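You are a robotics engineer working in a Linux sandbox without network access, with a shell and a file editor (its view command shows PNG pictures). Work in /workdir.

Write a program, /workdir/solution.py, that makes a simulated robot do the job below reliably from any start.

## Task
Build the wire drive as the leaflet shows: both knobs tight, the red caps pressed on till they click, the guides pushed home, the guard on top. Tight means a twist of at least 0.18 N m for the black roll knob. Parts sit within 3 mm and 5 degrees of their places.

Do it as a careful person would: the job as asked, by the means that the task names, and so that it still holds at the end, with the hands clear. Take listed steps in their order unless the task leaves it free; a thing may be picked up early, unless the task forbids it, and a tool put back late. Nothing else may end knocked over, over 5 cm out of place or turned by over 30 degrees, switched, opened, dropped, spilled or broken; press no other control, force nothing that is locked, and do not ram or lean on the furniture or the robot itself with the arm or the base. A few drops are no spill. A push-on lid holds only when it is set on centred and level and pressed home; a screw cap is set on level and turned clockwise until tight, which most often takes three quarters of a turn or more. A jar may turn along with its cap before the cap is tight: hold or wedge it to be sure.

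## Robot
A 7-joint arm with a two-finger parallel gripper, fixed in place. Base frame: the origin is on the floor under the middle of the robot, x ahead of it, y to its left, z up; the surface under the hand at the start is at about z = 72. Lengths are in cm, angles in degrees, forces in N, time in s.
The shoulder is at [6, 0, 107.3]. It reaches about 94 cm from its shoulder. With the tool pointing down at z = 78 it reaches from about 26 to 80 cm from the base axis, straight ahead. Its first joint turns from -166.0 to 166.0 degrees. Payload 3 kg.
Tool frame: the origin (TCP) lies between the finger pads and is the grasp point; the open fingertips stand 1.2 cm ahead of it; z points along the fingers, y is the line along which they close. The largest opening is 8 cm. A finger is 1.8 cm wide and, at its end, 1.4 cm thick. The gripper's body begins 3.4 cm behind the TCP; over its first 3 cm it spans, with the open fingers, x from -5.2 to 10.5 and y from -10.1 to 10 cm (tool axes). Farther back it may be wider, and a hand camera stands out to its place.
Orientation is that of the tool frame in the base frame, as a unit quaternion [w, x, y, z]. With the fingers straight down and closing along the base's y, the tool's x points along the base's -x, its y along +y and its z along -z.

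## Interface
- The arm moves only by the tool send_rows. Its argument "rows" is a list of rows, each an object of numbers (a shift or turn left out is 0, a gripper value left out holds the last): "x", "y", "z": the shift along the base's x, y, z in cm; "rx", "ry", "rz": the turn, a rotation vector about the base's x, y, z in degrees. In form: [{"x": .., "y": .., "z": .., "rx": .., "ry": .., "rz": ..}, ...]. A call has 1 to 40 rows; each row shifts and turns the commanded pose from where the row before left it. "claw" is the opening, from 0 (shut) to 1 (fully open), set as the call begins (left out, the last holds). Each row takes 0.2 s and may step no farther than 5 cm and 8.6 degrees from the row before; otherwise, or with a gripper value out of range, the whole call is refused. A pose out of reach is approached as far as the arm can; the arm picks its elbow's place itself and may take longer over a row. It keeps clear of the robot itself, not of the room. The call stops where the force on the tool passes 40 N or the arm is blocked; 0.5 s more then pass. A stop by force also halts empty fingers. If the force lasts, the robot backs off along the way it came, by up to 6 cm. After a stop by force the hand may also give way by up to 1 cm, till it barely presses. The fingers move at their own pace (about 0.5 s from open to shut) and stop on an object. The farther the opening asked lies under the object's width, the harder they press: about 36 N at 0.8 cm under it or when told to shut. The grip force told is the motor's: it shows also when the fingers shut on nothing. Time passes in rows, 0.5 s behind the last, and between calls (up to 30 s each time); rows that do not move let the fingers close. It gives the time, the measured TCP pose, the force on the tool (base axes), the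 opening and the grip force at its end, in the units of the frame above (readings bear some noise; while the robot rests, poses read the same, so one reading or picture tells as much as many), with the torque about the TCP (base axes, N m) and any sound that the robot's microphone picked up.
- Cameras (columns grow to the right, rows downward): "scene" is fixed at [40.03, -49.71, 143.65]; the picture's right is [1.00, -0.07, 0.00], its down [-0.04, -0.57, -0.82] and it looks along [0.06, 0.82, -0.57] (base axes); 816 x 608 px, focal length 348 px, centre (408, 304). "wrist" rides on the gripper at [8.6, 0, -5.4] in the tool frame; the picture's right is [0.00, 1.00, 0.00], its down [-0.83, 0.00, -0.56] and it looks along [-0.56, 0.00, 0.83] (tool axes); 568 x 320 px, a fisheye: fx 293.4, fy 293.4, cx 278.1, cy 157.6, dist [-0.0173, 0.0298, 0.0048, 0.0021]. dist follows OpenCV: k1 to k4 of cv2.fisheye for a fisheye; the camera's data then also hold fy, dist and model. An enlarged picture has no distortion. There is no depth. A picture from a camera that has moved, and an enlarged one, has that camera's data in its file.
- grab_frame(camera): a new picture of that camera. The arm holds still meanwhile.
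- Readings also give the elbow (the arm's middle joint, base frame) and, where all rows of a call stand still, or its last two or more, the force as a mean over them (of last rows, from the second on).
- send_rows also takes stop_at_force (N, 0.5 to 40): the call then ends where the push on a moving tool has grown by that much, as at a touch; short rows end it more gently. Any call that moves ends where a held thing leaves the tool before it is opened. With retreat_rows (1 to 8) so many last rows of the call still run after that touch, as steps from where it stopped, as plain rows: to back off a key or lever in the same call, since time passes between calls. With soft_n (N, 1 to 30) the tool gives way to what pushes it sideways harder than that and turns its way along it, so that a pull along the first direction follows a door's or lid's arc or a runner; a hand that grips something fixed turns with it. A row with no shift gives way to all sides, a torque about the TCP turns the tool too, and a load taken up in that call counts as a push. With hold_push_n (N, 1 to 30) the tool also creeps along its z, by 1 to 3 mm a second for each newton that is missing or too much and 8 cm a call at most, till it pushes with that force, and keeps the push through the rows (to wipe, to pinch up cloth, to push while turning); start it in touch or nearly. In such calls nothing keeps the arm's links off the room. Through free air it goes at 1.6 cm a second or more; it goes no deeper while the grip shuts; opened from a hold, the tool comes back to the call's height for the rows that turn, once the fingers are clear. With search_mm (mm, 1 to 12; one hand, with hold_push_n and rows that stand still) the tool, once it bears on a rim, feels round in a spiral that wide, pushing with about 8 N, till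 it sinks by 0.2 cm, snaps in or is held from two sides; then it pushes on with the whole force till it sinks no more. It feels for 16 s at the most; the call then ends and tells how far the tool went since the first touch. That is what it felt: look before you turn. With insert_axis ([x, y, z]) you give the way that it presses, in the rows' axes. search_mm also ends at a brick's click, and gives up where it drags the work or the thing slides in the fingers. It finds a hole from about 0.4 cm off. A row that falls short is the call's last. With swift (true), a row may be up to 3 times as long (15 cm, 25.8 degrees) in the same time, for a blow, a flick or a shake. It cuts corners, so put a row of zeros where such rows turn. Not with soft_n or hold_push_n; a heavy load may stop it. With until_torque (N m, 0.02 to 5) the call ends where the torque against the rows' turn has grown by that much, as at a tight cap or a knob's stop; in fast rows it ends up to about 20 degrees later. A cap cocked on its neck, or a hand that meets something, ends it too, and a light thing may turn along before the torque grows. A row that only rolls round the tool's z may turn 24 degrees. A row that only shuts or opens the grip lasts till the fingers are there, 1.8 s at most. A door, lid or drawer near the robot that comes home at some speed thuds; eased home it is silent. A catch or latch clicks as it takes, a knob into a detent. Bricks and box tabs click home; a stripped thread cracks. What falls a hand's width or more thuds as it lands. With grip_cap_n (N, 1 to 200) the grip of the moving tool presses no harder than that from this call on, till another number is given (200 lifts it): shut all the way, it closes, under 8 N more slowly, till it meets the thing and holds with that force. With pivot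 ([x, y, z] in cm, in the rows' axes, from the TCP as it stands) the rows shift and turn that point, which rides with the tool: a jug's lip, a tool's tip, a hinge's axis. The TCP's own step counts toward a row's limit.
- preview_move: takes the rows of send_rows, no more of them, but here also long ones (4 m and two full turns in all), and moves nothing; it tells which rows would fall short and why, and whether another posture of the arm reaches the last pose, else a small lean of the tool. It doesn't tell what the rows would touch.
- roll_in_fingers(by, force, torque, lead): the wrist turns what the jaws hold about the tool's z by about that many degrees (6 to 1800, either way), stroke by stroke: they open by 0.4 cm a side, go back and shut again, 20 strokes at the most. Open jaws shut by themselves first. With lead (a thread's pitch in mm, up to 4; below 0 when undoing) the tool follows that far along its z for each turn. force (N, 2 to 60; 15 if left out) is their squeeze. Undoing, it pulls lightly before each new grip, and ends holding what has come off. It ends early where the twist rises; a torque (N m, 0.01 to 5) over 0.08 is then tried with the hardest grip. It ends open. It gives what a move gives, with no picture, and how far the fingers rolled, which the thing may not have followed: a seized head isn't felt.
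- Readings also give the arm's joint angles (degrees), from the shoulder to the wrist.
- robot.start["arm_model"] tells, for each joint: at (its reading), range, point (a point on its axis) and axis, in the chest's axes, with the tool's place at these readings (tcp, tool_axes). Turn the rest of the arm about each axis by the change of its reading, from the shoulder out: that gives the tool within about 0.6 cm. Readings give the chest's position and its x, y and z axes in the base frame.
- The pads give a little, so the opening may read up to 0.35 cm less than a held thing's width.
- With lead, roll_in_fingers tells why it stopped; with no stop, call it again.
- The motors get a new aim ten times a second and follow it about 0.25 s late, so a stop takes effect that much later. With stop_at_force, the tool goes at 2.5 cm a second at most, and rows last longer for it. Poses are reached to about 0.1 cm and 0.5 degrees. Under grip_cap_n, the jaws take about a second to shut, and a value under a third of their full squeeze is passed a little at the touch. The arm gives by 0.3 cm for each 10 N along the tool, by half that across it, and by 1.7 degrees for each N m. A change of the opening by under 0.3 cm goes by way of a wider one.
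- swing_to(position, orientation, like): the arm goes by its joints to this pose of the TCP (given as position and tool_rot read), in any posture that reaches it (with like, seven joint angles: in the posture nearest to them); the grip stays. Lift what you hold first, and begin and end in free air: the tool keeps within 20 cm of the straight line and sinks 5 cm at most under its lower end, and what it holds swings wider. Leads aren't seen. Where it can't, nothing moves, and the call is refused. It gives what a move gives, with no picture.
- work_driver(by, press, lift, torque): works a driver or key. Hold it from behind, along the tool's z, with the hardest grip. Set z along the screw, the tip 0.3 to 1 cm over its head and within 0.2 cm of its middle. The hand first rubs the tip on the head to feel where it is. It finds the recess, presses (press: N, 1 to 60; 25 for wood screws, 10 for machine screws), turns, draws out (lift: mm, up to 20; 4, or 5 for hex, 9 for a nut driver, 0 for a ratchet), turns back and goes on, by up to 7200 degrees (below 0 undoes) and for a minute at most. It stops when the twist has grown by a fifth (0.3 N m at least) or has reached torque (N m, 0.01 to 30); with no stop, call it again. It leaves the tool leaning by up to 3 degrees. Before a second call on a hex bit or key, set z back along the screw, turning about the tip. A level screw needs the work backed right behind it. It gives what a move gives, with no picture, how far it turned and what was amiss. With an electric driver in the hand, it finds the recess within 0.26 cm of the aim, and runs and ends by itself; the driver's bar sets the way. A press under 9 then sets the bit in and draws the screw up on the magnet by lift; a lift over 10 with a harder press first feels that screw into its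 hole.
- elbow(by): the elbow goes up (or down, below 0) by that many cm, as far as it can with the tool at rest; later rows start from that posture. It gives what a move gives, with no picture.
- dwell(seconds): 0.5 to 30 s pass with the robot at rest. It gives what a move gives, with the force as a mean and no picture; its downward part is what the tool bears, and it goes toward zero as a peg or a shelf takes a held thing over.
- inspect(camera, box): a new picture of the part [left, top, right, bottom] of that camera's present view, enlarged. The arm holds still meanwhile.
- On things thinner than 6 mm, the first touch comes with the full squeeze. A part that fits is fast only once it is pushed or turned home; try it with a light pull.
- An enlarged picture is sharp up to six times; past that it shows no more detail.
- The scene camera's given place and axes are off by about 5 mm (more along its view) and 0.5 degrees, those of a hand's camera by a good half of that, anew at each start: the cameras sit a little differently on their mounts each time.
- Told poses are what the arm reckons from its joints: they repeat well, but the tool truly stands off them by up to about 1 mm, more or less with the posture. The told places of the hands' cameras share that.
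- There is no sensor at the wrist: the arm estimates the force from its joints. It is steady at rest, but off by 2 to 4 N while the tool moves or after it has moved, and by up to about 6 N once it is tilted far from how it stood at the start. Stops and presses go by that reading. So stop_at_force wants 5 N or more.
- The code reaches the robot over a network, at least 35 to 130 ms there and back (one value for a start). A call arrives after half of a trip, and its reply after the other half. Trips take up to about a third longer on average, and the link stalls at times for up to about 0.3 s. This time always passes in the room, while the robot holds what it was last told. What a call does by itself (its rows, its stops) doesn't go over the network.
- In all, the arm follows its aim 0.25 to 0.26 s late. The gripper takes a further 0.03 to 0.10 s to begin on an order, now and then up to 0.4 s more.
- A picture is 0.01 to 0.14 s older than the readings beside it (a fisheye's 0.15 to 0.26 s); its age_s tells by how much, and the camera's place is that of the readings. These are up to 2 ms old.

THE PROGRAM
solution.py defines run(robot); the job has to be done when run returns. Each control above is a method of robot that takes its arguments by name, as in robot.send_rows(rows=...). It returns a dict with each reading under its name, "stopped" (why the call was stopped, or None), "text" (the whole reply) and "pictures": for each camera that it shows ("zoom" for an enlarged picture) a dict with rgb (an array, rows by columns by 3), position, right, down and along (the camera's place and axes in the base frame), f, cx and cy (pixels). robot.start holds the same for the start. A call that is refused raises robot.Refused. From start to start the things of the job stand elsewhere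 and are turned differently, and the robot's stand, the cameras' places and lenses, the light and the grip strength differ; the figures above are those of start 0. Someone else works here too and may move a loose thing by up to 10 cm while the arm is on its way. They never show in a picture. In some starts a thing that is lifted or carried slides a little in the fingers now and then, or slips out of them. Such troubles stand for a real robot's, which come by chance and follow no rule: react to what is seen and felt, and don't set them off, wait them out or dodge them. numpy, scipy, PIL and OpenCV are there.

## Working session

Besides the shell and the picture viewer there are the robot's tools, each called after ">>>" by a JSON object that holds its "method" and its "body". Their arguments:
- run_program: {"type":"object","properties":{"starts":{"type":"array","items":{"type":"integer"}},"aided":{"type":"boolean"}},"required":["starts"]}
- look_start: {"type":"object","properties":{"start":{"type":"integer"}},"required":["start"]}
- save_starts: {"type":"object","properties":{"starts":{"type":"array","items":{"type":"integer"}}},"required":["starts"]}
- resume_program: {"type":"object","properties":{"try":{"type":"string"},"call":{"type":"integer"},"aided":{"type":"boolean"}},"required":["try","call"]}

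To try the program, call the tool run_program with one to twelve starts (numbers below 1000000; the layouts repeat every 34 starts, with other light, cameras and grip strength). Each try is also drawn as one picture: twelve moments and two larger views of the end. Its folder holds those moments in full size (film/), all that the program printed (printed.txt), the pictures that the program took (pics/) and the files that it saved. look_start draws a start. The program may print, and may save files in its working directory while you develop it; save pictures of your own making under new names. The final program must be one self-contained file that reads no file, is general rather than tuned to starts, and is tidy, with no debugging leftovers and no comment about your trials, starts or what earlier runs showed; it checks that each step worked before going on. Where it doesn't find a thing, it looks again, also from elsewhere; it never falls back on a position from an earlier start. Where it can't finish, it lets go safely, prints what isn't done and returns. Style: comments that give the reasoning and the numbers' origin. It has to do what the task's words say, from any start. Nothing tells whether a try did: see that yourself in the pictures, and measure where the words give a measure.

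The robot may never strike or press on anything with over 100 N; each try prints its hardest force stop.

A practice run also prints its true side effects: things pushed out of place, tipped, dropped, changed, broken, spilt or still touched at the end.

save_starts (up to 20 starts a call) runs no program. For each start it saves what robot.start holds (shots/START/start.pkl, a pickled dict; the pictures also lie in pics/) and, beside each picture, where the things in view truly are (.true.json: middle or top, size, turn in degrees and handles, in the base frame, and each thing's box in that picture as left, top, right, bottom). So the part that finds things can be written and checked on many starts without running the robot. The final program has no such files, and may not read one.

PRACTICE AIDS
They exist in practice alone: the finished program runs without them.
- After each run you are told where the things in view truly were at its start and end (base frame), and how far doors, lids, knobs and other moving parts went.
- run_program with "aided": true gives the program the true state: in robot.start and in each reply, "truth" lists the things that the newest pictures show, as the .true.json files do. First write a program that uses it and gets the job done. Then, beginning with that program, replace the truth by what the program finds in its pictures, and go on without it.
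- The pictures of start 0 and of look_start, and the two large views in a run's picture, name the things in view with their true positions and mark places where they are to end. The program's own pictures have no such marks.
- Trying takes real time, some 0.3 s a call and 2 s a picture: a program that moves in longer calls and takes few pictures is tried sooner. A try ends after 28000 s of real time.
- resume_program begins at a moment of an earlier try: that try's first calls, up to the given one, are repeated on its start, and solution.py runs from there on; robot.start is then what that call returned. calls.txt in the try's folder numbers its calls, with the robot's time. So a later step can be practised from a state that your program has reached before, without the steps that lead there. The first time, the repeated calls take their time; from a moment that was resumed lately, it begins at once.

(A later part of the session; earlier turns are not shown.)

```bash
cd /workdir; wc -l src/*; ls runs | tail -20; ls dev
```

```text
    11 src/00_head.py
   242 src/10_geometry.py
    96 src/20_view.py
    85 src/25_fit.py
   218 src/30_models.py
   231 src/35_find.py
    99 src/40_survey.py
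   184 src/50_arm.py
   348 src/55_plan.py
   183 src/60_look.py
   118 src/70_build.py
   220 src/80_assemble.py
    12 src/90_run.py
  2047 total
015_start30
016_start30
017_start30
018_start30
019_start0
019_start18
019_start2
019_start3
020_start0
020_start12
020_start18
020_start2
020_start3
020_start9
021_start68
021_start70
021_start76
021_start77
021_start80
021_start86
aid.py
base0.py
build.sh
col.py
collect.py
e1.py
e2.py
e3.py
e4.py
e5.py
e6.py
ed.py
grid.py
holds.py
hops.py
idf.py
idf2.py
idg.py
idg2.py
idh.py
idp.py
idp2.py
idq.py
lg.sh
lib.py
m1.py
m2.py
mkreg.py
mont.py
o1.py
o2.py
off.py
oldlib.py
ortho0.py
reg.py
rv.py
show.py
t1.py
t10.py
t11.py
t12.py
t13.py
t14.py
t15.py
t16.py
t2.py
t3.py
t4.py
t5.py
t6.py
t7.py
t8.py
t9.py
t_find.py
tab.py
tab2.py
util.py
x1.py
x2.py
xs.py
```

```bash
cd /workdir; cat src/00_head.py src/10_geometry.py src/20_view.py src/25_fit.py
```

```text
"""Builds the wire drive in the leaflet's order."""

from copy import copy
from dataclasses import dataclass
from functools import cached_property
from itertools import compress

import cv2
import numpy as np
from scipy.spatial import ConvexHull
from scipy.spatial.transform import Rotation


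# ---------------------------------------------------------------------------
# Geometry (cm and degrees throughout)
# ---------------------------------------------------------------------------

EX, EY, EZ = np.eye(3)


def turn(vector):
    """Rotation matrix of a rotation vector given in degrees."""
    return Rotation.from_rotvec(vector, degrees=True).as_matrix()


def turn_vector(matrix):
    return Rotation.from_matrix(matrix).as_rotvec(degrees=True)


def unit(v):
    return v / (np.linalg.norm(v, axis=-1, keepdims=True) + 1e-12)


def wrap(angle, period=360):
    return (angle + period / 2) % period - period / 2


def dot(a, b):
    return (a * b).sum(-1)


def heading(v):
    return np.degrees(np.arctan2(v[..., 1], v[..., 0]))


def angle_between(a, b):
    return np.degrees(np.arccos(np.clip(dot(unit(a), unit(b)), -1, 1)))


def shortest_turn(a, b):
    """The smallest rotation that takes direction a to direction b."""
    axis = np.cross(a, b)
    if np.linalg.norm(axis) < 1e-6:
        axis = np.cross(a, EX if abs(a[0]) < 0.9 else EY)
    return turn(unit(axis) * angle_between(a, b))


class Pose:
    """A rigid placement, or an array of them: pose * pose chains them, pose(points) maps points."""

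    def __init__(self, p=(0, 0, 0), R=np.eye(3)):
        self.p, self.R = np.array(p, float), np.array(R, float)

    def __mul__(self, other):
        return Pose(self.p + (self.R @ other.p[..., None])[..., 0], self.R @ other.R)

    def __getitem__(self, index):
        return Pose(self.p[index], self.R[index])

    def __call__(self, points):
        offset = self.p[:, None] if self.p.ndim > 1 and np.ndim(points) > 1 else self.p
        return np.asarray(points, float) @ self.R.swapaxes(-1, -2) + offset

    def local(self, points):
        return (np.asarray(points, float) - self.p) @ self.R

    def inverse(self):
        back = self.R.swapaxes(-1, -2)
        return Pose(-(back @ self.p[..., None])[..., 0], back)

    def shifted(self, by):
        return Pose(self.p + by, self.R)

    @property
    def axis(self):
        return self.R[..., 2]

    @property
    def yaw(self):
        return heading(self.R[..., 0])


def about(axis, angle):
    return turn(np.multiply.outer(angle, axis))


def level(p, yaw=0.0):
    return Pose(p, about(EZ, yaw))


def spun(pose, angle):
    return pose * Pose(R=about(EZ, angle))


def stacked(poses):
    return Pose([pose.p for pose in poses], [pose.R for pose in poses])


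class Solid:
    """A union of convex pieces. Each is the planes of its faces (outward normal and
    offset) and a wire of points along its sharp edges."""

    def __init__(self, pieces=()):
        self.pieces = list(pieces)

    def __add__(self, other):
        return Solid(self.pieces + other.pieces)

    @cached_property
    def planes(self):
        return np.vstack([planes for planes, _ in self.pieces])

    @cached_property
    def wire(self):
        return np.vstack([wire for _, wire in self.pieces])

    def per_piece(self, operation, values):
        starts = np.cumsum([0] + [len(planes) for planes, _ in self.pieces[:-1]])
        return operation.reduceat(values, starts, axis=1)

    def placed(self, pose):
        turned = [(planes[:, :3] @ pose.R.T, planes[:, 3], wire) for planes, wire in self.pieces]
        return Solid((np.c_[normals, offsets - normals @ pose.p], pose(wire)) for normals, offsets, wire in turned)

    def heights(self, points):
        return np.atleast_2d(points) @ self.planes[:, :3].T + self.planes[:, 3]

    def distance(self, points):
        """Distance of each point from the surface, below zero inside. Off corners it errs low."""
        if not self.pieces:
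            return np.full(len(np.atleast_2d(points)), np.inf)
        return self.per_piece(np.maximum, self.heights(points)).min(1)

    def near(self, points, reach):
        """The pieces within reach of any of the points."""
        if not self.pieces:
            return self
        close = self.per_piece(np.maximum, self.heights(points)).min(0) < reach
        return Solid(compress(self.pieces, close))

    def skin(self, spacing):
        """Points all over its surface."""
        points = []
        for planes, wire in self.pieces:
            spans = zip(wire.min(0), wire.max(0))
            cloud = grid(*[np.linspace(a, b, int((b - a) / spacing) + 2) for a, b in spans])
            heights = cloud @ planes[:, :3].T + planes[:, 3]
            onto_faces = cloud - heights.max(1, keepdims=True) * planes[heights.argmax(1), :3]
            points += [wire, onto_faces[abs(heights.max(1)) < spacing / 2]]
        points = np.vstack(points)
        return points[self.distance(points) < 0.05]

    def hides(self, points, eye, grow):
        """Which points it hides from the eye, with its faces moved out by `grow`."""
        if not self.pieces or not len(points):
            return np.zeros(len(points), bool)
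        start = self.heights(points) - grow
        rise = self.heights(eye) - grow - start
        crossing = -start / np.where(abs(rise) < 1e-9, 1e-9, rise)
        enter = self.per_piece(np.maximum, np.where(rise < 0, crossing, 0))
        leave = self.per_piece(np.minimum, np.where(rise < 0, 1, crossing))
        return (np.maximum(enter, 0) < np.minimum(leave, 1)).any(1)


def convex(corners, spacing=0.4):
    hull = ConvexHull(corners)
    wire = [hull.points[hull.vertices]]
    for face, neighbours in enumerate(hull.neighbors):
        for k, other in enumerate(neighbours):
            if face < other and angle_between(hull.equations[face, :3], hull.equations[other, :3]) > 25:
                a, b = hull.points[np.delete(hull.simplices[face], k)]
                wire.append(np.linspace(a, b, int(np.linalg.norm(b - a) / spacing) + 2)[1:-1])
    return Solid([(np.unique(hull.equations.round(5), axis=0), np.vstack(wire))])


def grid(*ticks):
    return np.stack(np.meshgrid(*ticks, indexing="ij"), -1).reshape(-1, len(ticks))


def box(x, y, z, spacing=0.4):
    """A box from its (from, to) spans along x, y and z."""
    return convex(grid(x, y, z), spacing)


def cylinder(radius, z0, z1, x=0.0, y=0.0):
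    return convex(np.vstack([ring(radius, z, 16, x, y)[:, :3] for z in (z0, z1)]), 1.0)


def union(solids):
    return sum(solids, Solid())


# Edges are arrays with one row for each sample: its point, then its direction.

def line(a, b, n):
    a, b = np.array(a, float), np.array(b, float)
    along = 0.05 + 0.9 * (np.arange(n) + 0.5) / n       # corners are left out
    return np.c_[a + along[:, None] * (b - a), np.tile(unit(b - a), (n, 1))]


def polygon(corners, z, n):
    return np.vstack([line([*a, z], [*b, z], n) for a, b in zip(corners, np.roll(corners, -1, 0))])


def rectangle(x, y, z, n):
    return polygon([(x[0], y[0]), (x[1], y[0]), (x[1], y[1]), (x[0], y[1])], z, n)


def hexagon(across_flats, z, n, x=0.0, y=0.0):
    """Its corners point along y."""
    t = np.radians(np.arange(30, 390, 60))
    return polygon(across_flats / 3 ** 0.5 * np.c_[np.cos(t), np.sin(t)] + [x, y], z, n)


def ring(radius, z, n, x=0.0, y=0.0):
    t = np.arange(n) * 2 * np.pi / n
    c, s = np.cos(t), np.sin(t)
    return np.c_[x + radius * c, y + radius * s, z + 0 * t, -s, c, 0 * t]


def lobes(radius, depth, z, count=8):
    """A wavy ring, with a crest on x."""
    t = np.arange(6 * count) * np.pi / (3 * count)
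    r, dr = radius + depth * np.cos(count * t), -count * depth * np.sin(count * t)
    c, s = np.cos(t), np.sin(t)
    return np.c_[r * c, r * s, z + 0 * t, unit(np.c_[dr * c - r * s, dr * s + r * c, 0 * t])]


def cuboid(x, y, z, n):
    uprights = [line([a, b, z[0]], [a, b, z[1]], n) for a in x for b in y]
    return np.vstack([rectangle(x, y, height, n) for height in z] + uprights)


def flanks(eye, radius, z0, z1, x=0.0, y=0.0):
    """The two lines along which an upright cylinder's wall turns from the eye."""
    d = eye[:2] - [x, y]
    towards, spread = np.arctan2(d[1], d[0]), np.arccos(min(1, radius / (np.hypot(*d) + 1e-9)))
    feet = [(x + radius * np.cos(t), y + radius * np.sin(t)) for t in (towards - spread, towards + spread)]
    return np.vstack([line([*foot, z0], [*foot, z1], 6) for foot in feet])


def moved_edges(pose, edges):
    return np.c_[pose(edges[:, :3]), edges[:, 3:] @ pose.R.T]


# ---------------------------------------------------------------------------
# Pictures
# ---------------------------------------------------------------------------

class View:
    """One picture with its camera's pose (the told one unless another is given) and the hand in it."""

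    def __init__(self, picture, camera=None, hand=Solid()):
        self.rgb, self.hand = picture["rgb"], hand
        self.f, self.centre = picture["f"], np.array([picture["cx"], picture["cy"]])
        self.fisheye = picture.get("dist")
        axes = np.array([picture[k] for k in ("right", "down", "along")], float).T
        self.camera = camera or Pose(picture["position"], Rotation.from_matrix(axes).as_matrix())
        self.size = np.array(self.rgb.shape[1::-1])
        self.known_slopes = {}

    def within(self, frame):
        """The same picture, with the camera's place given in another frame."""
        view = copy(self)
        view.camera, view.hand = frame.inverse() * self.camera, self.hand.placed(frame.inverse())
        return view

    @property
    def eye(self):
        return self.camera.p

    def pixels(self, points):
        q = self.camera.local(points)
        if self.fisheye is None:
            return self.centre + self.f * q[..., :2] / np.maximum(q[..., 2:], 1e-3)
        angle = np.arctan2(np.linalg.norm(q[..., :2], axis=-1), q[..., 2])
        bent = angle * (1 + sum(k * angle ** (2 * i + 2) for i, k in enumerate(self.fisheye)))
        return self.centre + self.f * bent[..., None] * unit(q[..., :2])

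    def shifted_pixels(self, points, shifts):
        """The points' pixels in an undistorted picture, with a row for each shift."""
        x, y, z = np.float32(self.camera.local(points).T[:, None]) + np.float32(shifts @ self.camera.R).T[..., None]
        zoom = np.float32(self.f) / np.maximum(z, 1e-3)
        return np.stack([x * zoom, y * zoom], -1) + np.float32(self.centre)

    def inside(self, pixels, border=3):
        return ((pixels > border) & (pixels < self.size - 1 - border)).all(-1)

    def shows(self, points, screens=Solid(), border=3):
        return self.inside(self.pixels(points), border) & ~(screens + self.hand).hides(points, self.eye, 0)

    def on_plane(self, pixels, z):
        """Where the rays of an undistorted picture meet the level plane at z."""
        q = (np.asarray(pixels, float) - self.centre) / self.f
        rays = np.concatenate([q, np.ones_like(q[..., :1])], -1) @ self.camera.R.T
        return self.eye + rays * (z - self.eye[2]) / np.minimum(rays[..., 2:], -1e-3)

    def scale(self, point):
        """Pixels per cm at that point."""
        return self.f / max(self.camera.local(point)[2], 1.0)

    @cached_property
    def smooth(self):
        # The root evens out contrast, so that edges between dark faces count too.
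        return cv2.GaussianBlur(np.sqrt(self.rgb.astype(np.float32) + 4), (0, 0), 1.0)

    def slopes(self, blur):
        """Products of the blurred picture's slopes (xx, yy, xy), from which the contrast
        across any direction follows."""
        if blur not in self.known_slopes:
            image = cv2.GaussianBlur(self.smooth, (0, 0), blur) * blur
            dx, dy = (cv2.Sobel(image, -1, *order, ksize=1) for order in ((1, 0), (0, 1)))
            self.known_slopes[blur] = np.stack([(dx * dx).sum(2), (dy * dy).sum(2), (dx * dy).sum(2)], -1) / 4
        return self.known_slopes[blur]

    def project_edges(self, edges):
        """Pixels of edge samples and the edges' normals in the picture."""
        at = self.pixels(edges[..., :3])
        along = unit(self.pixels(edges[..., :3] + 0.01 * edges[..., 3:]) - at)
        return at, along[..., ::-1] * [1, -1]

    def find_edges(self, at, normal, reach):
        """Distance along each normal to the best edge within reach, and its strength."""
        steps = np.arange(-reach - 1, reach + 1.01, 0.5)
        across = at[:, None] + steps[:, None] * normal[:, None]
        along = (normal[:, ::-1] * [1, -1])[:, None]
        profile = np.mean([sample(self.smooth, across + k * along, cv2.INTER_CUBIC) for k in (-2, 0, 2)], 0)
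        slope = np.linalg.norm(profile[:, 2:] - profile[:, :-2], axis=2)
        mid = slope[:, 1:-1]
        merit = ((mid >= slope[:, 2:]) & (mid > slope[:, :-2])) * mid * np.exp(-(steps[2:-2] / reach) ** 2)
        rows, best = np.arange(len(at)), merit.argmax(1)
        before, peak, after = (slope[rows, best + k] for k in range(3))
        fine = np.clip(0.25 * (before - after) / np.minimum(before - 2 * peak + after, -1e-6), -0.25, 0.25)
        return steps[best + 2] + fine, peak * (merit.max(1) > 0)


def sample(image, pixels, how=cv2.INTER_LINEAR):
    """The image's values at a two-dimensional array of pixels."""
    return cv2.remap(image, np.clip(pixels, -9, 9999).astype(np.float32), None, how, borderMode=cv2.BORDER_REPLICATE)


# ---------------------------------------------------------------------------
# Fitting shapes to pictures
# ---------------------------------------------------------------------------

class Shape:
    """A thing's solid and its sharp edges. `walls` are its upright cylinders
    (radius, from, to, x, y), whose outline depends on where the eye is."""

    def __init__(self, edges, walls=(), solids=()):
        self.edges, self.walls, self.body = np.vstack(edges), walls, union(solids)
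        self.solid = self.body + union(cylinder(*wall) for wall in walls)

    def visible_edges(self, view, pose, screens):
        """The edge samples that the view shows past the screens, in the thing's own frame."""
        eye = pose.local(view.eye)
        edges = np.vstack([self.edges] + [flanks(eye, *wall) for wall in self.walls])
        edges = edges[view.inside(view.pixels(pose(edges[:, :3])))]
        edges = edges[~self.solid.hides(edges[:, :3], eye, -0.02)]      # shrunk, to spare its own edges
        return edges[~(screens + view.hand).hides(pose(edges[:, :3]), view.eye, 0.04)]


class Pairing:
    """A shape's edges, each paired with the best edge near it in one picture."""

    def __init__(self, view, shape, pose, reach, screens):
        self.view, self.reach = view, max(2.5, reach * view.scale(pose.p))
        edges = shape.visible_edges(view, pose, screens)
        at, self.normal = view.project_edges(moved_edges(pose, edges))
        offset, strength = view.find_edges(at, self.normal, self.reach) if len(edges) else np.zeros((2, 0))
        self.points, self.found = edges[:, :3], at + offset[:, None] * self.normal
        self.weight = np.clip((strength - 0.08) / 0.3, 0, 1)     # grain stays under 0.08

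    def misses(self, pose):
        return ((self.view.pixels(pose(self.points)) - self.found) * self.normal).sum(1)

    def agreement(self, pose):
        """For each edge sample, from 0 to 1: whether the picture has an edge right there."""
        return np.sqrt(self.weight) * np.exp(-(self.misses(pose) / (0.6 * self.reach)) ** 2)


def nudged(pose, x):
    """The pose shifted and turned about its origin by x, in the base's axes."""
    return Pose(pose.p + x[:3], turn(x[3:]) @ pose.R)


def fit(shape, pose, views, spread, reaches, screens=Solid()):
    """Moves a shape till its edges lie on those in the views, looking for them within
    ever smaller reaches. `spread` says how far each of its six freedoms may be off.
    Returns the pose and the share of its edges that the pictures bear out."""
    x, spread = np.zeros(6), np.maximum(spread, 1e-5)
    for reach in reaches:
        pairs = [Pairing(view, shape, nudged(pose, x), reach, screens) for view in views]
        weight = np.concatenate([pair.weight for pair in pairs])
        if len(weight) < 8:
            return pose, 0.0
        width = np.concatenate([np.full(len(pair.weight), pair.reach / 3) for pair in pairs])

        def misses(y):
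            return np.concatenate([pair.misses(nudged(pose, y)) for pair in pairs]) / width

        miss = misses(x)
        slope = np.array([misses(x + 1e-3 * step) - miss for step in np.eye(6)]).T / 1e-3
        change = np.zeros(6)
        for _ in range(5):
            # Far-off pairs are mostly mistaken ones, so they count less and less.
            trust = 0.3 * weight / (1 + (miss + slope @ change) ** 2) ** 2
            change = -np.linalg.solve(slope.T @ (slope * trust[:, None]) + np.diag(spread ** -2.0),
                                      slope.T @ (trust * miss) + x / spread ** 2)
        x += change
    pose = nudged(pose, x)
    # A glimpse of one or two edges proves little, however well they match.
    return pose, float(sum(pair.agreement(pose).sum() for pair in pairs) / max(len(weight), 40))


def rate_shifts(shape, pose, view, shifts, blur, screens=Solid()):
    """Rates each shift of a shape by how much edge the picture has under its edges."""
    edges = moved_edges(pose, shape.visible_edges(view, pose, screens))
    if len(edges) < 8:
        return np.zeros(len(shifts))
    normal = view.project_edges(edges)[1]
    slopes = sample(view.slopes(max(1, round(blur * view.scale(pose.p)))), view.shifted_pixels(edges[:, :3], shifts))
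    across = np.einsum("snk,nk->sn", slopes, np.float32(np.c_[normal ** 2, 2 * normal.prod(1)]))
    return np.tanh(np.sqrt(abs(across))).mean(1)
```

```bash
cd /workdir; cat src/30_models.py src/35_find.py
```

```text
# ---------------------------------------------------------------------------
# The things. Their sizes were measured in close-up pictures, the order of work is the leaflet's.
# ---------------------------------------------------------------------------

TABLE = 72.0
BOARD_TOP = TABLE + 1.2
PLATE_TOP = TABLE + 6.2
ALONG_X = Pose(R=turn(EY * 90))     # lays a shape's z along x
SHAFTS = [(-3.4, -2.03), (3.4, -2.03)]
AXLES = [(-3.4, 2.03), (3.4, 2.03)]
PINS = [(-7.2, -4.2), (7.2, 4.2)]
WIRE_HEIGHT = 1.0
BOSS_FACE = 7.4


def housing_shape():
    """Its origin is the middle of the plate's top; x runs from IN to OUT, y towards the motor."""
    plate = (-8.5, 8.5), (-5.5, 5.5)
    arrow = [(-1.79, -4.92), (1.82, -4.92), (1.82, -5.28), (2.7, -4.8), (1.82, -4.32), (1.82, -4.68), (-1.79, -4.68)]
    edges = [rectangle(*plate, 0, 24), rectangle(*plate, -1, 8), rectangle((-0.835, 0.835), (-0.535, 0.535), 0, 8),
             polygon(arrow, 0, 5)]
    motor = cylinder(2.0, 5.0, 11.8).placed(Pose([0, 0, -3.4], turn(EX * -90)))
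    solids = [box(*plate, (-1, 0)), box((-7, 7), (-5, 5), (-6, -1), 2), box((-8.5, 8.5), (-6, 6), (-6.2, -5.8)), motor]
    walls = []
    for x, y in SHAFTS:
        hexagonal = hexagon(1.2, 1.335, 3, x, y)
        edges += [hexagonal, ring(0.183, 2.59, 12, x, y)]
        solids += [cylinder(0.62, 0, 1.335, x, y)]
        walls += [(0.3, 1.7, 2.45, x, y)]
    for x, y in AXLES:
        edges += [ring(1.0, 0.39, 24, x, y), ring(0.293, 2.47, 12, x, y)]
        solids += [cylinder(1.0, 0, 0.39, x, y)]
        walls += [(0.49, 0.39, 1.7, x, y), (0.4, 1.7, 2.35, x, y)]
    for side in (-1, 1):
        boss = (side * 6.01, side * 7.39), (-1.185, 1.185), (0, 2.16)
        edges += [cuboid(*boss, 5)] + [moved_edges(ALONG_X, ring(0.464, x, 12, -WIRE_HEIGHT)) for x in boss[0]]
        solids += [box(*boss)]
    for x, y in grid((-7.2, 7.2), (-4.2, 4.2)):
        edges += [ring(0.6, 5.0, 20, x, y)]
        walls += [(0.6, 0, 5.0, x, y)]
    for x, y in PINS:
        edges += [ring(0.175, 6.0, 10, x, y)]
        walls += [(0.35, 5.0, 5.6, x, y)]
        solids += [cylinder(0.2, 5.6, 6.0, x, y)]
    return Shape(edges, walls, solids)


def board_shape(fittings):
    """Its origin is the middle of its top; y runs away from the robot."""
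    spans = (-8.5, 8.5), (-13.5, 13.5)
    return Shape([rectangle(*spans, 0, 30)], solids=[box(*spans, (-1.2, 0))] + fittings)


def peg(x, y, collar, radius, height):
    return cylinder(1.2, 0, collar, x, y) + cylinder(radius, collar, height, x, y)


def rails(x, y):
    return box((x - 0.8, x + 0.8), (y - 1.1, y + 1.1), (0, 0.3))


def leaflet_shape():
    """Its origin is the middle of its foot. The sheet leans back from there, on a prop."""
    ruled = [((-20.1, y), (20.1, y)) for y in (0.9, 9.9, 18.9)] + [((x, 0.9), (x, 27.9)) for x in (-20.1, -10.05, 20.1)]
    ruled += [((x, 9.9), (x, 27.9)) for x in (0, 10.05)] + [((5, 0.9), (5, 9.9))]
    edges = [rectangle((-21, 21), (0, 30.6), 0, 24)] + [line([*a, 0], [*b, 0], 12) for a, b in ruled]
    tent = convex(np.vstack([grid((-21, 21), (0.2, 19.3), [0]), grid((-21, 21), [15.7], [LEAFLET_HEIGHT])]), 2)
    return Shape([moved_edges(SHEET, np.vstack(edges))], solids=[tent])


LEAFLET_HEIGHT = 26.5
SHEET = Pose([0, 0, 0.2], turn(EX * 59.4))
LEAFLET = leaflet_shape()
HOUSING = housing_shape()
ROLL_BOARD = board_shape(
    [peg(x, -10, 0.75, 0.6, 1.4) + peg(x, -3.5, 0.6, 0.5, 1.4) + cylinder(0.3, 0, 0.8, x, 3.5) for x in (-4.2, 4.2)]
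    + [box((2.7, 5.7), (8.8, 11.2), (0, 1.0)), rails(-5.1, 10.1)])
GUARD_BOARD = board_shape(
    [peg(x, -10, 0.5, 0.4, 1.1) for x in (-4.5, 4.5)] + [rails(1.1, -4)]
    + [box((x - 0.4, x + 0.4), (3, 11), (0, 0.75)) for x in (-5, 5)])


@dataclass(eq=False)
class Kind:
    """A sort of part. Its origin is its middle, and it goes into its seat along its -z."""
    name: str
    colour: str
    shape: Shape
    half_height: float
    width: float            # across the jaws
    grip: float = 0.0       # where along its z the pads take it
    period: float = 0       # degrees about z after which it is the same; 0 if round
    reversible: bool = False        # whether both ends are alike
    rests: tuple = (0,)     # tilts from upright at which it can be put down, the most useful first
    steady: float = 20      # degrees off level from which it settles when let go: half its tipping angle
    patch: np.ndarray = None        # outline of its coloured part, if that isn't all of it

    @cached_property
    def reach(self):
        return np.linalg.norm(self.shape.solid.wire, axis=1).max()

    @cached_property
    def narrowest(self):
        """The least opening with which the jaws can stand on it, upright or lying."""
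        return min(self.width, 2 * self.half_height) if 90 in self.rests else self.width

    @cached_property
    def outline(self):
        return self.shape.solid.wire if self.patch is None else self.patch


def guide_shape():
    tip = convex(np.vstack([ring(0.45, -1.5, 16)[:, :3], ring(0.2, -2.15, 16)[:, :3]]))
    return Shape([ring(0.75, 2.145, 28), ring(0.75, 0.16, 28), ring(0.2, -2.145, 12)],
                 [(0.75, 0.16, 2.145), (0.453, -1.5, 0.16)], [tip])


BLOCK_SPANS = (-0.775, 0.775), (-0.48, 0.48), (-1.88, 1.88)     # to the middle of its rounded edges
GUARD_SPANS = (-8.2, 8.2), (-5.2, 5.2)

BLOCK = Kind("brass guide block", "brass", Shape(
    [cuboid(*BLOCK_SPANS, 9)] + [moved_edges(ALONG_X, ring(0.12, x, 8)) for x in BLOCK_SPANS[0]],
    solids=[box(*BLOCK_SPANS)]), 1.9, 1.0, grip=1.0, period=180, reversible=True, rests=(0, 90), steady=7)
WASHER = Kind("brass thrust washer", "brass", Shape(
    [ring(r, z, n) for r, n in ((1.385, 36), (0.828, 24)) for z in (-0.2, 0.2)], [(1.385, -0.2, 0.2)]),
    0.2, 2.8, reversible=True)
DRIVE_ROLL = Kind("blue drive roll", "blue", Shape(
    [e for z in (-1, 1) for e in (ring(2.0, 0.533 * z, 48), ring(1.5, 0.6 * z, 24), hexagon(1.235, 0.6 * z, 5))],
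    [(2.0, -0.533, 0.533)]),
    0.6, 4.0, period=60, reversible=True, patch=ring(1.5, 0.6, 24)[:, :3])
KNOB = Kind("black roll knob", "black", Shape(
    [ring(0.985, -1.385, 36), ring(0.53, -1.4, 12), lobes(1.222, 0.06, 0.0), lobes(1.222, 0.06, 1.385)],
    [(0.985, -1.385, 0.0)], [cylinder(1.24, 0, 1.385)]), 1.4, 2.5, grip=0.7, period=45, rests=(0, 90, 180), steady=15)
PRESSURE_ROLL = Kind("black pressure roll", "black", Shape(
    [e for z in (-1, 1) for e in (ring(1.997, 0.57 * z, 48), ring(0.62, 0.6 * z, 20))], [(1.997, -0.57, 0.57)]),
    0.6, 4.0, reversible=True)
CAP = Kind("red axle cap", "red", Shape(
    [ring(0.874, -0.63, 36), ring(0.517, -0.63, 16), ring(0.9, 0.285, 12), ring(0.9, 0.54, 24), ring(0.742, 0.68, 36)],
    [(0.89, -0.63, 0.54)], [cylinder(0.742, 0.54, 0.68)]), 0.68, 1.8, rests=(0, 90, 180))
INLET_GUIDE = Kind("white inlet guide", "white", guide_shape(), 2.15, 1.5, grip=1.75, rests=(90,), steady=12)
OUTLET_GUIDE = Kind("brass outlet guide", "brass", guide_shape(), 2.15, 1.5, grip=1.75, rests=(90,), steady=12)
GUARD = Kind("amber guard", "amber", Shape(
    [rectangle(*GUARD_SPANS, -0.8, 24), ring(0.98, 1.22, 24), ring(0.98, -0.8, 24)]
    + [ring(0.39, -0.8, 12, *pin) for pin in PINS],
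    [(0.98, -0.8, 1.2)], [box(*GUARD_SPANS, (-1.2, -0.8))]), 1.2, 2.0, grip=0.4, period=180)
GUIDES = INLET_GUIDE, OUTLET_GUIDE
LOOSE_KINDS = [BLOCK, WASHER, DRIVE_ROLL, KNOB, PRESSURE_ROLL, CAP, INLET_GUIDE, OUTLET_GUIDE]


@dataclass(eq=False)
class Seat:
    """Where a part belongs in the housing's frame. It goes in from `run` out along its z, meets
    the close fit at `rim`, and slides home by its weight from `drop`."""
    kind: Kind
    pose: Pose
    run: float
    rim: float
    drop: float = 0.0

    @property
    def solid(self):
        return self.kind.shape.solid.placed(self.pose)


SEATS = (
    [Seat(BLOCK, Pose([0, 0, 0.9]), 1.0, 1.0)]
    + [Seat(WASHER, Pose([x, y, 0.2]), 2.6, 1.35, 0.6) for x, y in SHAFTS]
    + [Seat(DRIVE_ROLL, Pose([x, y, WIRE_HEIGHT]), 2.2, 0.95, 0.5) for x, y in SHAFTS]
    + [Seat(KNOB, Pose([x, y, 3.0]), 1.0, 1.0) for x, y in SHAFTS]
    + [Seat(PRESSURE_ROLL, Pose([x, y, WIRE_HEIGHT]), 2.1, 2.1, 0.9) for x, y in AXLES]
    + [Seat(CAP, Pose([x, y, 2.3]), 0.9, 0.9) for x, y in AXLES]
    + [Seat(kind, Pose([side * (BOSS_FACE - 0.16), 0, WIRE_HEIGHT], turn(EY * side * 90)), 2.3, 1.7)
       for kind, side in ((INLET_GUIDE, -1), (OUTLET_GUIDE, 1))]
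    + [Seat(GUARD, Pose([0, 0, 6.2]), 1.0, 1.0)])


# The hand, in the tool frame.

def pad_edges(opening):
    """The dark pads' borders that the wrist camera sees."""
    edges = []
    for side in (-1, 1):
        def at(x, y, z):
            return [x, side * (opening / 2 + y), z]
        edges += [line(at(0.87, 0.932, -0.5), at(0.87, 0.932, 0.85), 14),
                  line(at(-0.83, 0.812, -0.56), at(0.82, 0.812, -0.56), 14),
                  line(at(-0.86, 0.12, -0.56), at(-0.86, 0.7, -0.56), 8),
                  line(at(0.87, 0.12, 0.95), at(0.87, 0.8, 0.95), 8)]
    return Shape(edges)


# Their outlines were felt by touching a pin.
FINGER = (box((-0.9, 0.9), (0, 1.4), (-0.6, 1.2))
          + convex(np.vstack([grid((-0.9, 0.9), (0.8, 1.45), [-0.5]), grid((-1.0, 1.0), (1.1, 2.35), [-2.1]),
                              grid((-1.1, 1.1), (1.3, 2.9), [-3.4])])))
PALM = (convex(np.vstack([grid((-1.75, 1.75), (-9.6, 9.6), [-3.4]), grid((-2.05, 2.05), (-10.2, 10.2), [-4.6]),
                          grid((-2.5, 2.5), (-10.2, 10.2), [-6.4]), grid((-3.1, 3.1), (-10.2, 10.2), [-10.6])]), 0.6)
        + box((-5.2, -2.9), (-1.6, 1.6), (-7.8, -4.3), 1.0)
        + box((7.6, 11.0), (-1.5, 1.5), (-8.2, -4.7), 1.0)      # the camera
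        + box((3.0, 9.5), (-1.5, 1.5), (-12, -7.5), 2.0)        # its stalk
        + cylinder(5.5, -24, -10.6))


FINGER_SKIN, PALM_SKIN = FINGER.skin(0.5), PALM.skin(1.0)


def jaws(opening):
    return [level([0, side * opening / 2, 0], 90 - side * 90) for side in (-1, 1)]


def fingers(opening):
    return union(FINGER.placed(jaw) for jaw in jaws(opening))


def finger_skin(opening):
    return np.vstack([jaw(FINGER_SKIN) for jaw in jaws(opening)])


# ---------------------------------------------------------------------------
# Finding parts
# ---------------------------------------------------------------------------

@dataclass(eq=False)
class Part:
    kind: Kind
    pose: Pose
    score: float = 1.0

    @property
    def solid(self):
        return self.kind.shape.solid.placed(self.pose)


def matched(old, new, kind):
    """The new pose of a part, with its end and spin as near the old ones as its symmetry allows."""
    axis = new.axis * (np.sign(new.axis @ old.axis) if kind.reversible else 1)
    pose = Pose(new.p, shortest_turn(old.axis, axis) @ old.R)
    return spun(pose, wrap(heading(new.R[:, 0] @ pose.R), kind.period)) if kind.period >= 60 else pose


def disc(radius):
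    return cv2.getStructuringElement(cv2.MORPH_ELLIPSE, (2 * max(1, int(radius)) + 1,) * 2)


def tones(view, white):
    """Brightness, redness and yellowness, all relative to the table's colour. Measured:
    wood 0.6, 0.2, 0.3; brass 0.6, 0.2, 0.8; blue 0.5, -0.5, -0.6; red 0.5, 1.0, 0.1; black 0.3, 0, 0."""
    colour = (cv2.GaussianBlur(view.rgb, (0, 0), 0.8).astype(np.float32) + 2) / np.float32(white)
    red, green, blue = np.moveaxis(colour, -1, 0)
    return colour.mean(-1), np.log(red / green), np.log(green / blue)


def ramp(values, zero, one):
    return np.clip((values - zero) / (one - zero), 0, 1)


def colour_map(view, colour, white):
    """How well each pixel has the colour, from 0 to 1. The limits are wide, as the parts mirror their surroundings."""
    bright, red, yellow = tones(view, white)
    if colour == "brass":       # the amber guard is redder
        return ramp(yellow, 0.3, 0.65) * ramp(red - 0.2 * yellow, 0.32, 0.22) * ramp(bright, 0.12, 0.25)
    if colour == "blue":
        return ramp(yellow, -0.2, -0.5) * ramp(red, -0.1, -0.35)
    if colour == "red":
        return ramp(red, 0.35, 0.75) * ramp(yellow, 0.6, 0.35)
    if colour == "table":
        return ramp(bright, 0.5, 0.65) * ramp(abs(red), 0.2, 0.12) * ramp(abs(yellow), 0.25, 0.15)
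    # White and black parts are small grey things brighter or darker than their surroundings.
    grey = ramp(abs(red), 0.22, 0.12) * ramp(abs(yellow), 0.3, 0.15)
    width, operation = (2.2, cv2.MORPH_OPEN) if colour == "white" else (5.0, cv2.MORPH_CLOSE)
    side = int(width * view.scale(view.on_plane(view.centre, BOARD_TOP)))
    ratio = bright / cv2.morphologyEx(bright, operation, np.ones((side, side), np.uint8))
    if colour == "white":
        return grey * ramp(ratio, 1.0, 1.2) * ramp(bright, 0.6, 0.85)
    return grey * ramp(ratio, 0.95, 0.3) * ramp(bright, 0.07, 0.13)        # the housing's foot is blacker still


def seeds(colours, scale):
    """Pixels in the middle of part-sized patches of a colour map, the strongest and widest first."""
    found = []
    for least in (0.65, 0.42):
        mask = cv2.morphologyEx((colours > least).astype(np.uint8), cv2.MORPH_OPEN, disc(0.1 * scale))
        for contour in cv2.findContours(mask, cv2.RETR_CCOMP, cv2.CHAIN_APPROX_SIMPLE)[0]:
            if cv2.contourArea(contour) < 4 * scale ** 2:       # fills the bores
                cv2.fillPoly(mask, [contour], 1)
        depth = cv2.distanceTransform(np.pad(mask, 1), cv2.DIST_L2, 5)[1:-1, 1:-1]
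        while depth.max() > 0.3 * scale:
            _, width, _, pixel = cv2.minMaxLoc(depth)
            if width < 2.8 * scale and all(np.hypot(*(pixel - other)) > 0.7 * scale for other in found):
                found.append(np.array(pixel, float))
            cv2.circle(depth, pixel, int(1.5 * width + 0.8 * scale), 0, -1)
    return found


def silhouette(view, solid):
    mask = np.zeros(view.size[::-1], np.uint8)
    for _, wire in solid.pieces:
        cv2.fillConvexPoly(mask, cv2.convexHull(np.clip(view.pixels(wire), -9999, 9999).round().astype(np.int32)), 1)
    return mask


def lies(kind):
    """The ways in which a part may lie, as (tilt from upright, rotation)."""
    def all_round(tilt, step, spin=0, period=360):
        return [(tilt, turn(EZ * yaw) @ turn(EY * tilt) @ turn(EZ * spin)) for yaw in range(0, period, step)]

    if kind is BLOCK:
        return all_round(0, 15, 0, 180) + all_round(90, 12, 0, 180) + all_round(90, 12, 90, 180)
    if kind in GUIDES:
        return all_round(90, 10)
    flat = all_round(0, 20 if kind is DRIVE_ROLL else 360, 0, 60)
    if kind.reversible:
        return flat + all_round(14, 45) + all_round(28, 30)
    return flat + all_round(180, 360) + all_round(85, 15) + all_round(22, 45) + all_round(158, 45)


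def flattened(kind, pose):
    """The pose in which the part lies flat on an end or on its side, if there is one within 9 degrees."""
    for axis in (EZ, -EZ, unit(pose.axis * [1, 1, 0])):
        R = shortest_turn(pose.axis, axis) @ pose.R
        if kind is BLOCK and abs(axis[2]) < 0.5:
            face = R[:, np.argmax(abs(R[2]))]
            R = shortest_turn(face, EZ * np.sign(face[2])) @ R
        if np.linalg.norm(turn_vector(R @ pose.R.T)) < 9:
            return Pose(pose.p, R)
    return None


class Finder:
    """Finds loose parts in one view, given the fixed things that they can rest on, and others that only hide them."""

    def __init__(self, view, white, furniture, screens):
        self.view, self.white, self.furniture, self.screens = view, white, furniture, furniture + screens
        self.hand = cv2.dilate(silhouette(view, view.hand), disc(6))

    def ground(self, pixel):
        """The point of the furniture that the pixel shows."""
        ray = np.linspace(self.view.on_plane(pixel, PLATE_TOP + 0.3), self.view.on_plane(pixel, TABLE), 40)
        return ray[np.argmax(self.furniture.distance(ray) < 0.1)]

    def set_on(self, kind, pose, height):
        """Slides the pose along its ray till the part's lowest point is at that height."""
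        lowest = (kind.shape.solid.wire @ pose.R[2]).min()
        return Pose(self.view.on_plane(self.view.pixels(pose.p), height - lowest), pose.R)

    def guesses(self, kind, seed, ground, colours):
        """For each way of lying, the best place near the seed and its rating."""
        ticks = np.arange(-1.5, 1.51, 0.12)
        shifts = grid(ticks, ticks, [0])
        shifts = shifts[np.linalg.norm(shifts, axis=1) < 1.55]
        spots = 0.7 * kind.outline[::len(kind.outline) // 16]
        for _, R in lies(kind):
            pose = self.set_on(kind, Pose(self.view.on_plane(seed, ground), R), ground)
            coloured = sample(colours, self.view.pixels(pose(spots) + shifts[:, None])).mean(1)
            likely = coloured > 0.7 * coloured.max()
            if likely.any():
                rating = rate_shifts(kind.shape, pose, self.view, shifts[likely], 0.06) * (1 + coloured[likely])
                yield rating.max(), kind, pose.shifted(shifts[likely][rating.argmax()])

    def settle(self, kind, guess):
        """Fitted poses with their merits: a free one, and those in which it leans or lies on a known level.
        The level gives the distance far better than the part's size does. Odd poses are the rarer ones."""
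        view, screens = self.view, self.screens.near(np.linspace(guess.p + EZ * 2, self.view.eye, 30), 3)
        spins = np.arange(0, kind.period, 15) if 0 < kind.period < 180 else [0]
        free, agreement = max((fit(kind.shape, spun(guess, spin), [view], [0.4, 0.4, 0.5, 10, 10, 10],
                                   [0.2, 0.15, 0.1, 0.06, 0.04], screens) for spin in spins), key=lambda f: f[1])
        yield free, 0.8 * agreement
        flat, leaning = flattened(kind, free), []
        if flat is None:
            flat = flattened(kind, Pose(guess.p, shortest_turn(free.axis, guess.axis) @ free.R))
            leaning = [(free, 3, 0.9)]
        for pose, play, merit in leaning + [(flat, 0.3, 1.0)] * (flat is not None):
            for height in (TABLE, BOARD_TOP, BOARD_TOP + 0.8, PLATE_TOP):
                rest = self.set_on(kind, pose, height)
                if abs(rest.p[2] - pose.p[2]) < 1.5 and self.rests(kind, rest):
                    rest, agreement = fit(kind.shape, rest, [view], [0.2, 0.2, 0.03, play, play, 5],
                                          [0.15, 0.1, 0.06, 0.04], screens)
                    yield rest, merit * agreement

    def rests(self, kind, pose):
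        """Whether it touches the furniture there, neither afloat nor sunk in."""
        wire = kind.shape.solid.wire
        return abs(self.furniture.distance(pose(np.vstack([wire, wire * [1, 1, 0]]))).min()) < 0.45

    def judge(self, kind, pose, agreement, colours):
        """Scores a pose by its edges and by the colour being inside it rather than around it."""
        shape = kind.shape.solid if kind.patch is None else Solid([(None, kind.patch)])
        inner = silhouette(self.view, Solid((None, pose(wire)) for _, wire in shape.pieces))
        around = cv2.dilate(inner, disc(0.35 * self.view.scale(pose.p))) > inner
        points = pose(0.7 * kind.outline)
        shown = self.view.shows(points + EZ * 0.6, self.screens)
        if shown.mean() < 0.75 or not around.any():
            return 0.0
        contrast = ramp(np.median(colours[inner > 0]) - colours[around].mean(), 0, 0.3 if kind.colour == "black" else 0.7)
        return agreement * np.sqrt(contrast * shown.mean()) * (1.0 if self.rests(kind, pose) else 0.8)

    def which_end(self, cap):
        """A cap looks much the same from both ends, but for its dark bore."""
        toward = np.sign(cap.axis @ (self.view.eye - cap.p))
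        middle, rim = (sample(self.view.smooth, self.view.pixels(cap(ring(r, 0.65 * toward, 12)[None, :, :3]))).mean()
                       for r in (0.2, 0.65))
        return cap if (middle < 0.9 * rim) == (toward < 0) else cap * Pose(R=turn(EX * 180))

    def fitted(self, kind, guess, colours):
        for pose, merit in self.settle(kind, self.which_end(guess) if kind is CAP else guess):
            if kind is not CAP or self.which_end(pose) is pose:
                yield Part(kind, pose, self.judge(kind, pose, merit, colours))

    def identify(self, seed, ground, kinds, colours):
        """The ways in which the best guesses at a seed fit."""
        guesses = sorted((g for kind in kinds for g in self.guesses(kind, seed, ground, colours)), key=lambda g: -g[0])
        tried = []
        for rating, kind, pose in guesses:
            if rating < 0.8 * guesses[0][0] or len(tried) == 6:
                break
            if not any(kind is other and angle_between(pose.axis, axis) < 18 for other, axis in tried):
                tried.append((kind, pose.axis))
                yield from self.fitted(kind, pose, colours)

    def track(self, part, colours):
        """The ways in which a known part fits near the place where it was."""
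        ticks = np.arange(-0.8, 0.81, 0.08)
        shifts = grid(ticks, ticks, [0])
        rating = rate_shifts(part.kind.shape, part.pose, self.view, shifts, 0.06, self.screens)
        return self.fitted(part.kind, part.pose.shifted(shifts[rating.argmax()]), colours) if rating.any() else []

    def parts(self, names, known, wanted):
        """The parts of the named colours whose places are `wanted`, the surest first."""
        scale = self.view.scale(self.view.on_plane(self.view.centre, BOARD_TOP))
        parts = []
        for name in names:
            colours = (colour_map(self.view, name, self.white) * (1 - self.hand)).astype(np.float32)
            for part in known:
                if part.kind.colour == name and wanted(part.pose.p) and self.view.shows(part.pose.p[None])[0]:
                    parts += self.track(part, colours)
            for seed in seeds(colours, scale):
                point = self.ground(seed)
                explained = any(part.score > 0.65 and silhouette(self.view, part.solid)[int(seed[1]), int(seed[0])]
                                for part in parts)
                hidden = self.screens.hides(self.view.on_plane(seed[None], point[2] + 2.5), self.view.eye, -0.3)[0]
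                if wanted(point) and not explained and not hidden:
                    parts += self.identify(seed, point[2], [kind for kind in LOOSE_KINDS if kind.colour == name], colours)
        kept = []
        for part in sorted(parts, key=lambda part: -part.score):
            if part.score > 0.35 and all(other.solid.distance(part.pose.p)[0] > 0.8 for other in kept):
                kept.append(part)
        return kept
```

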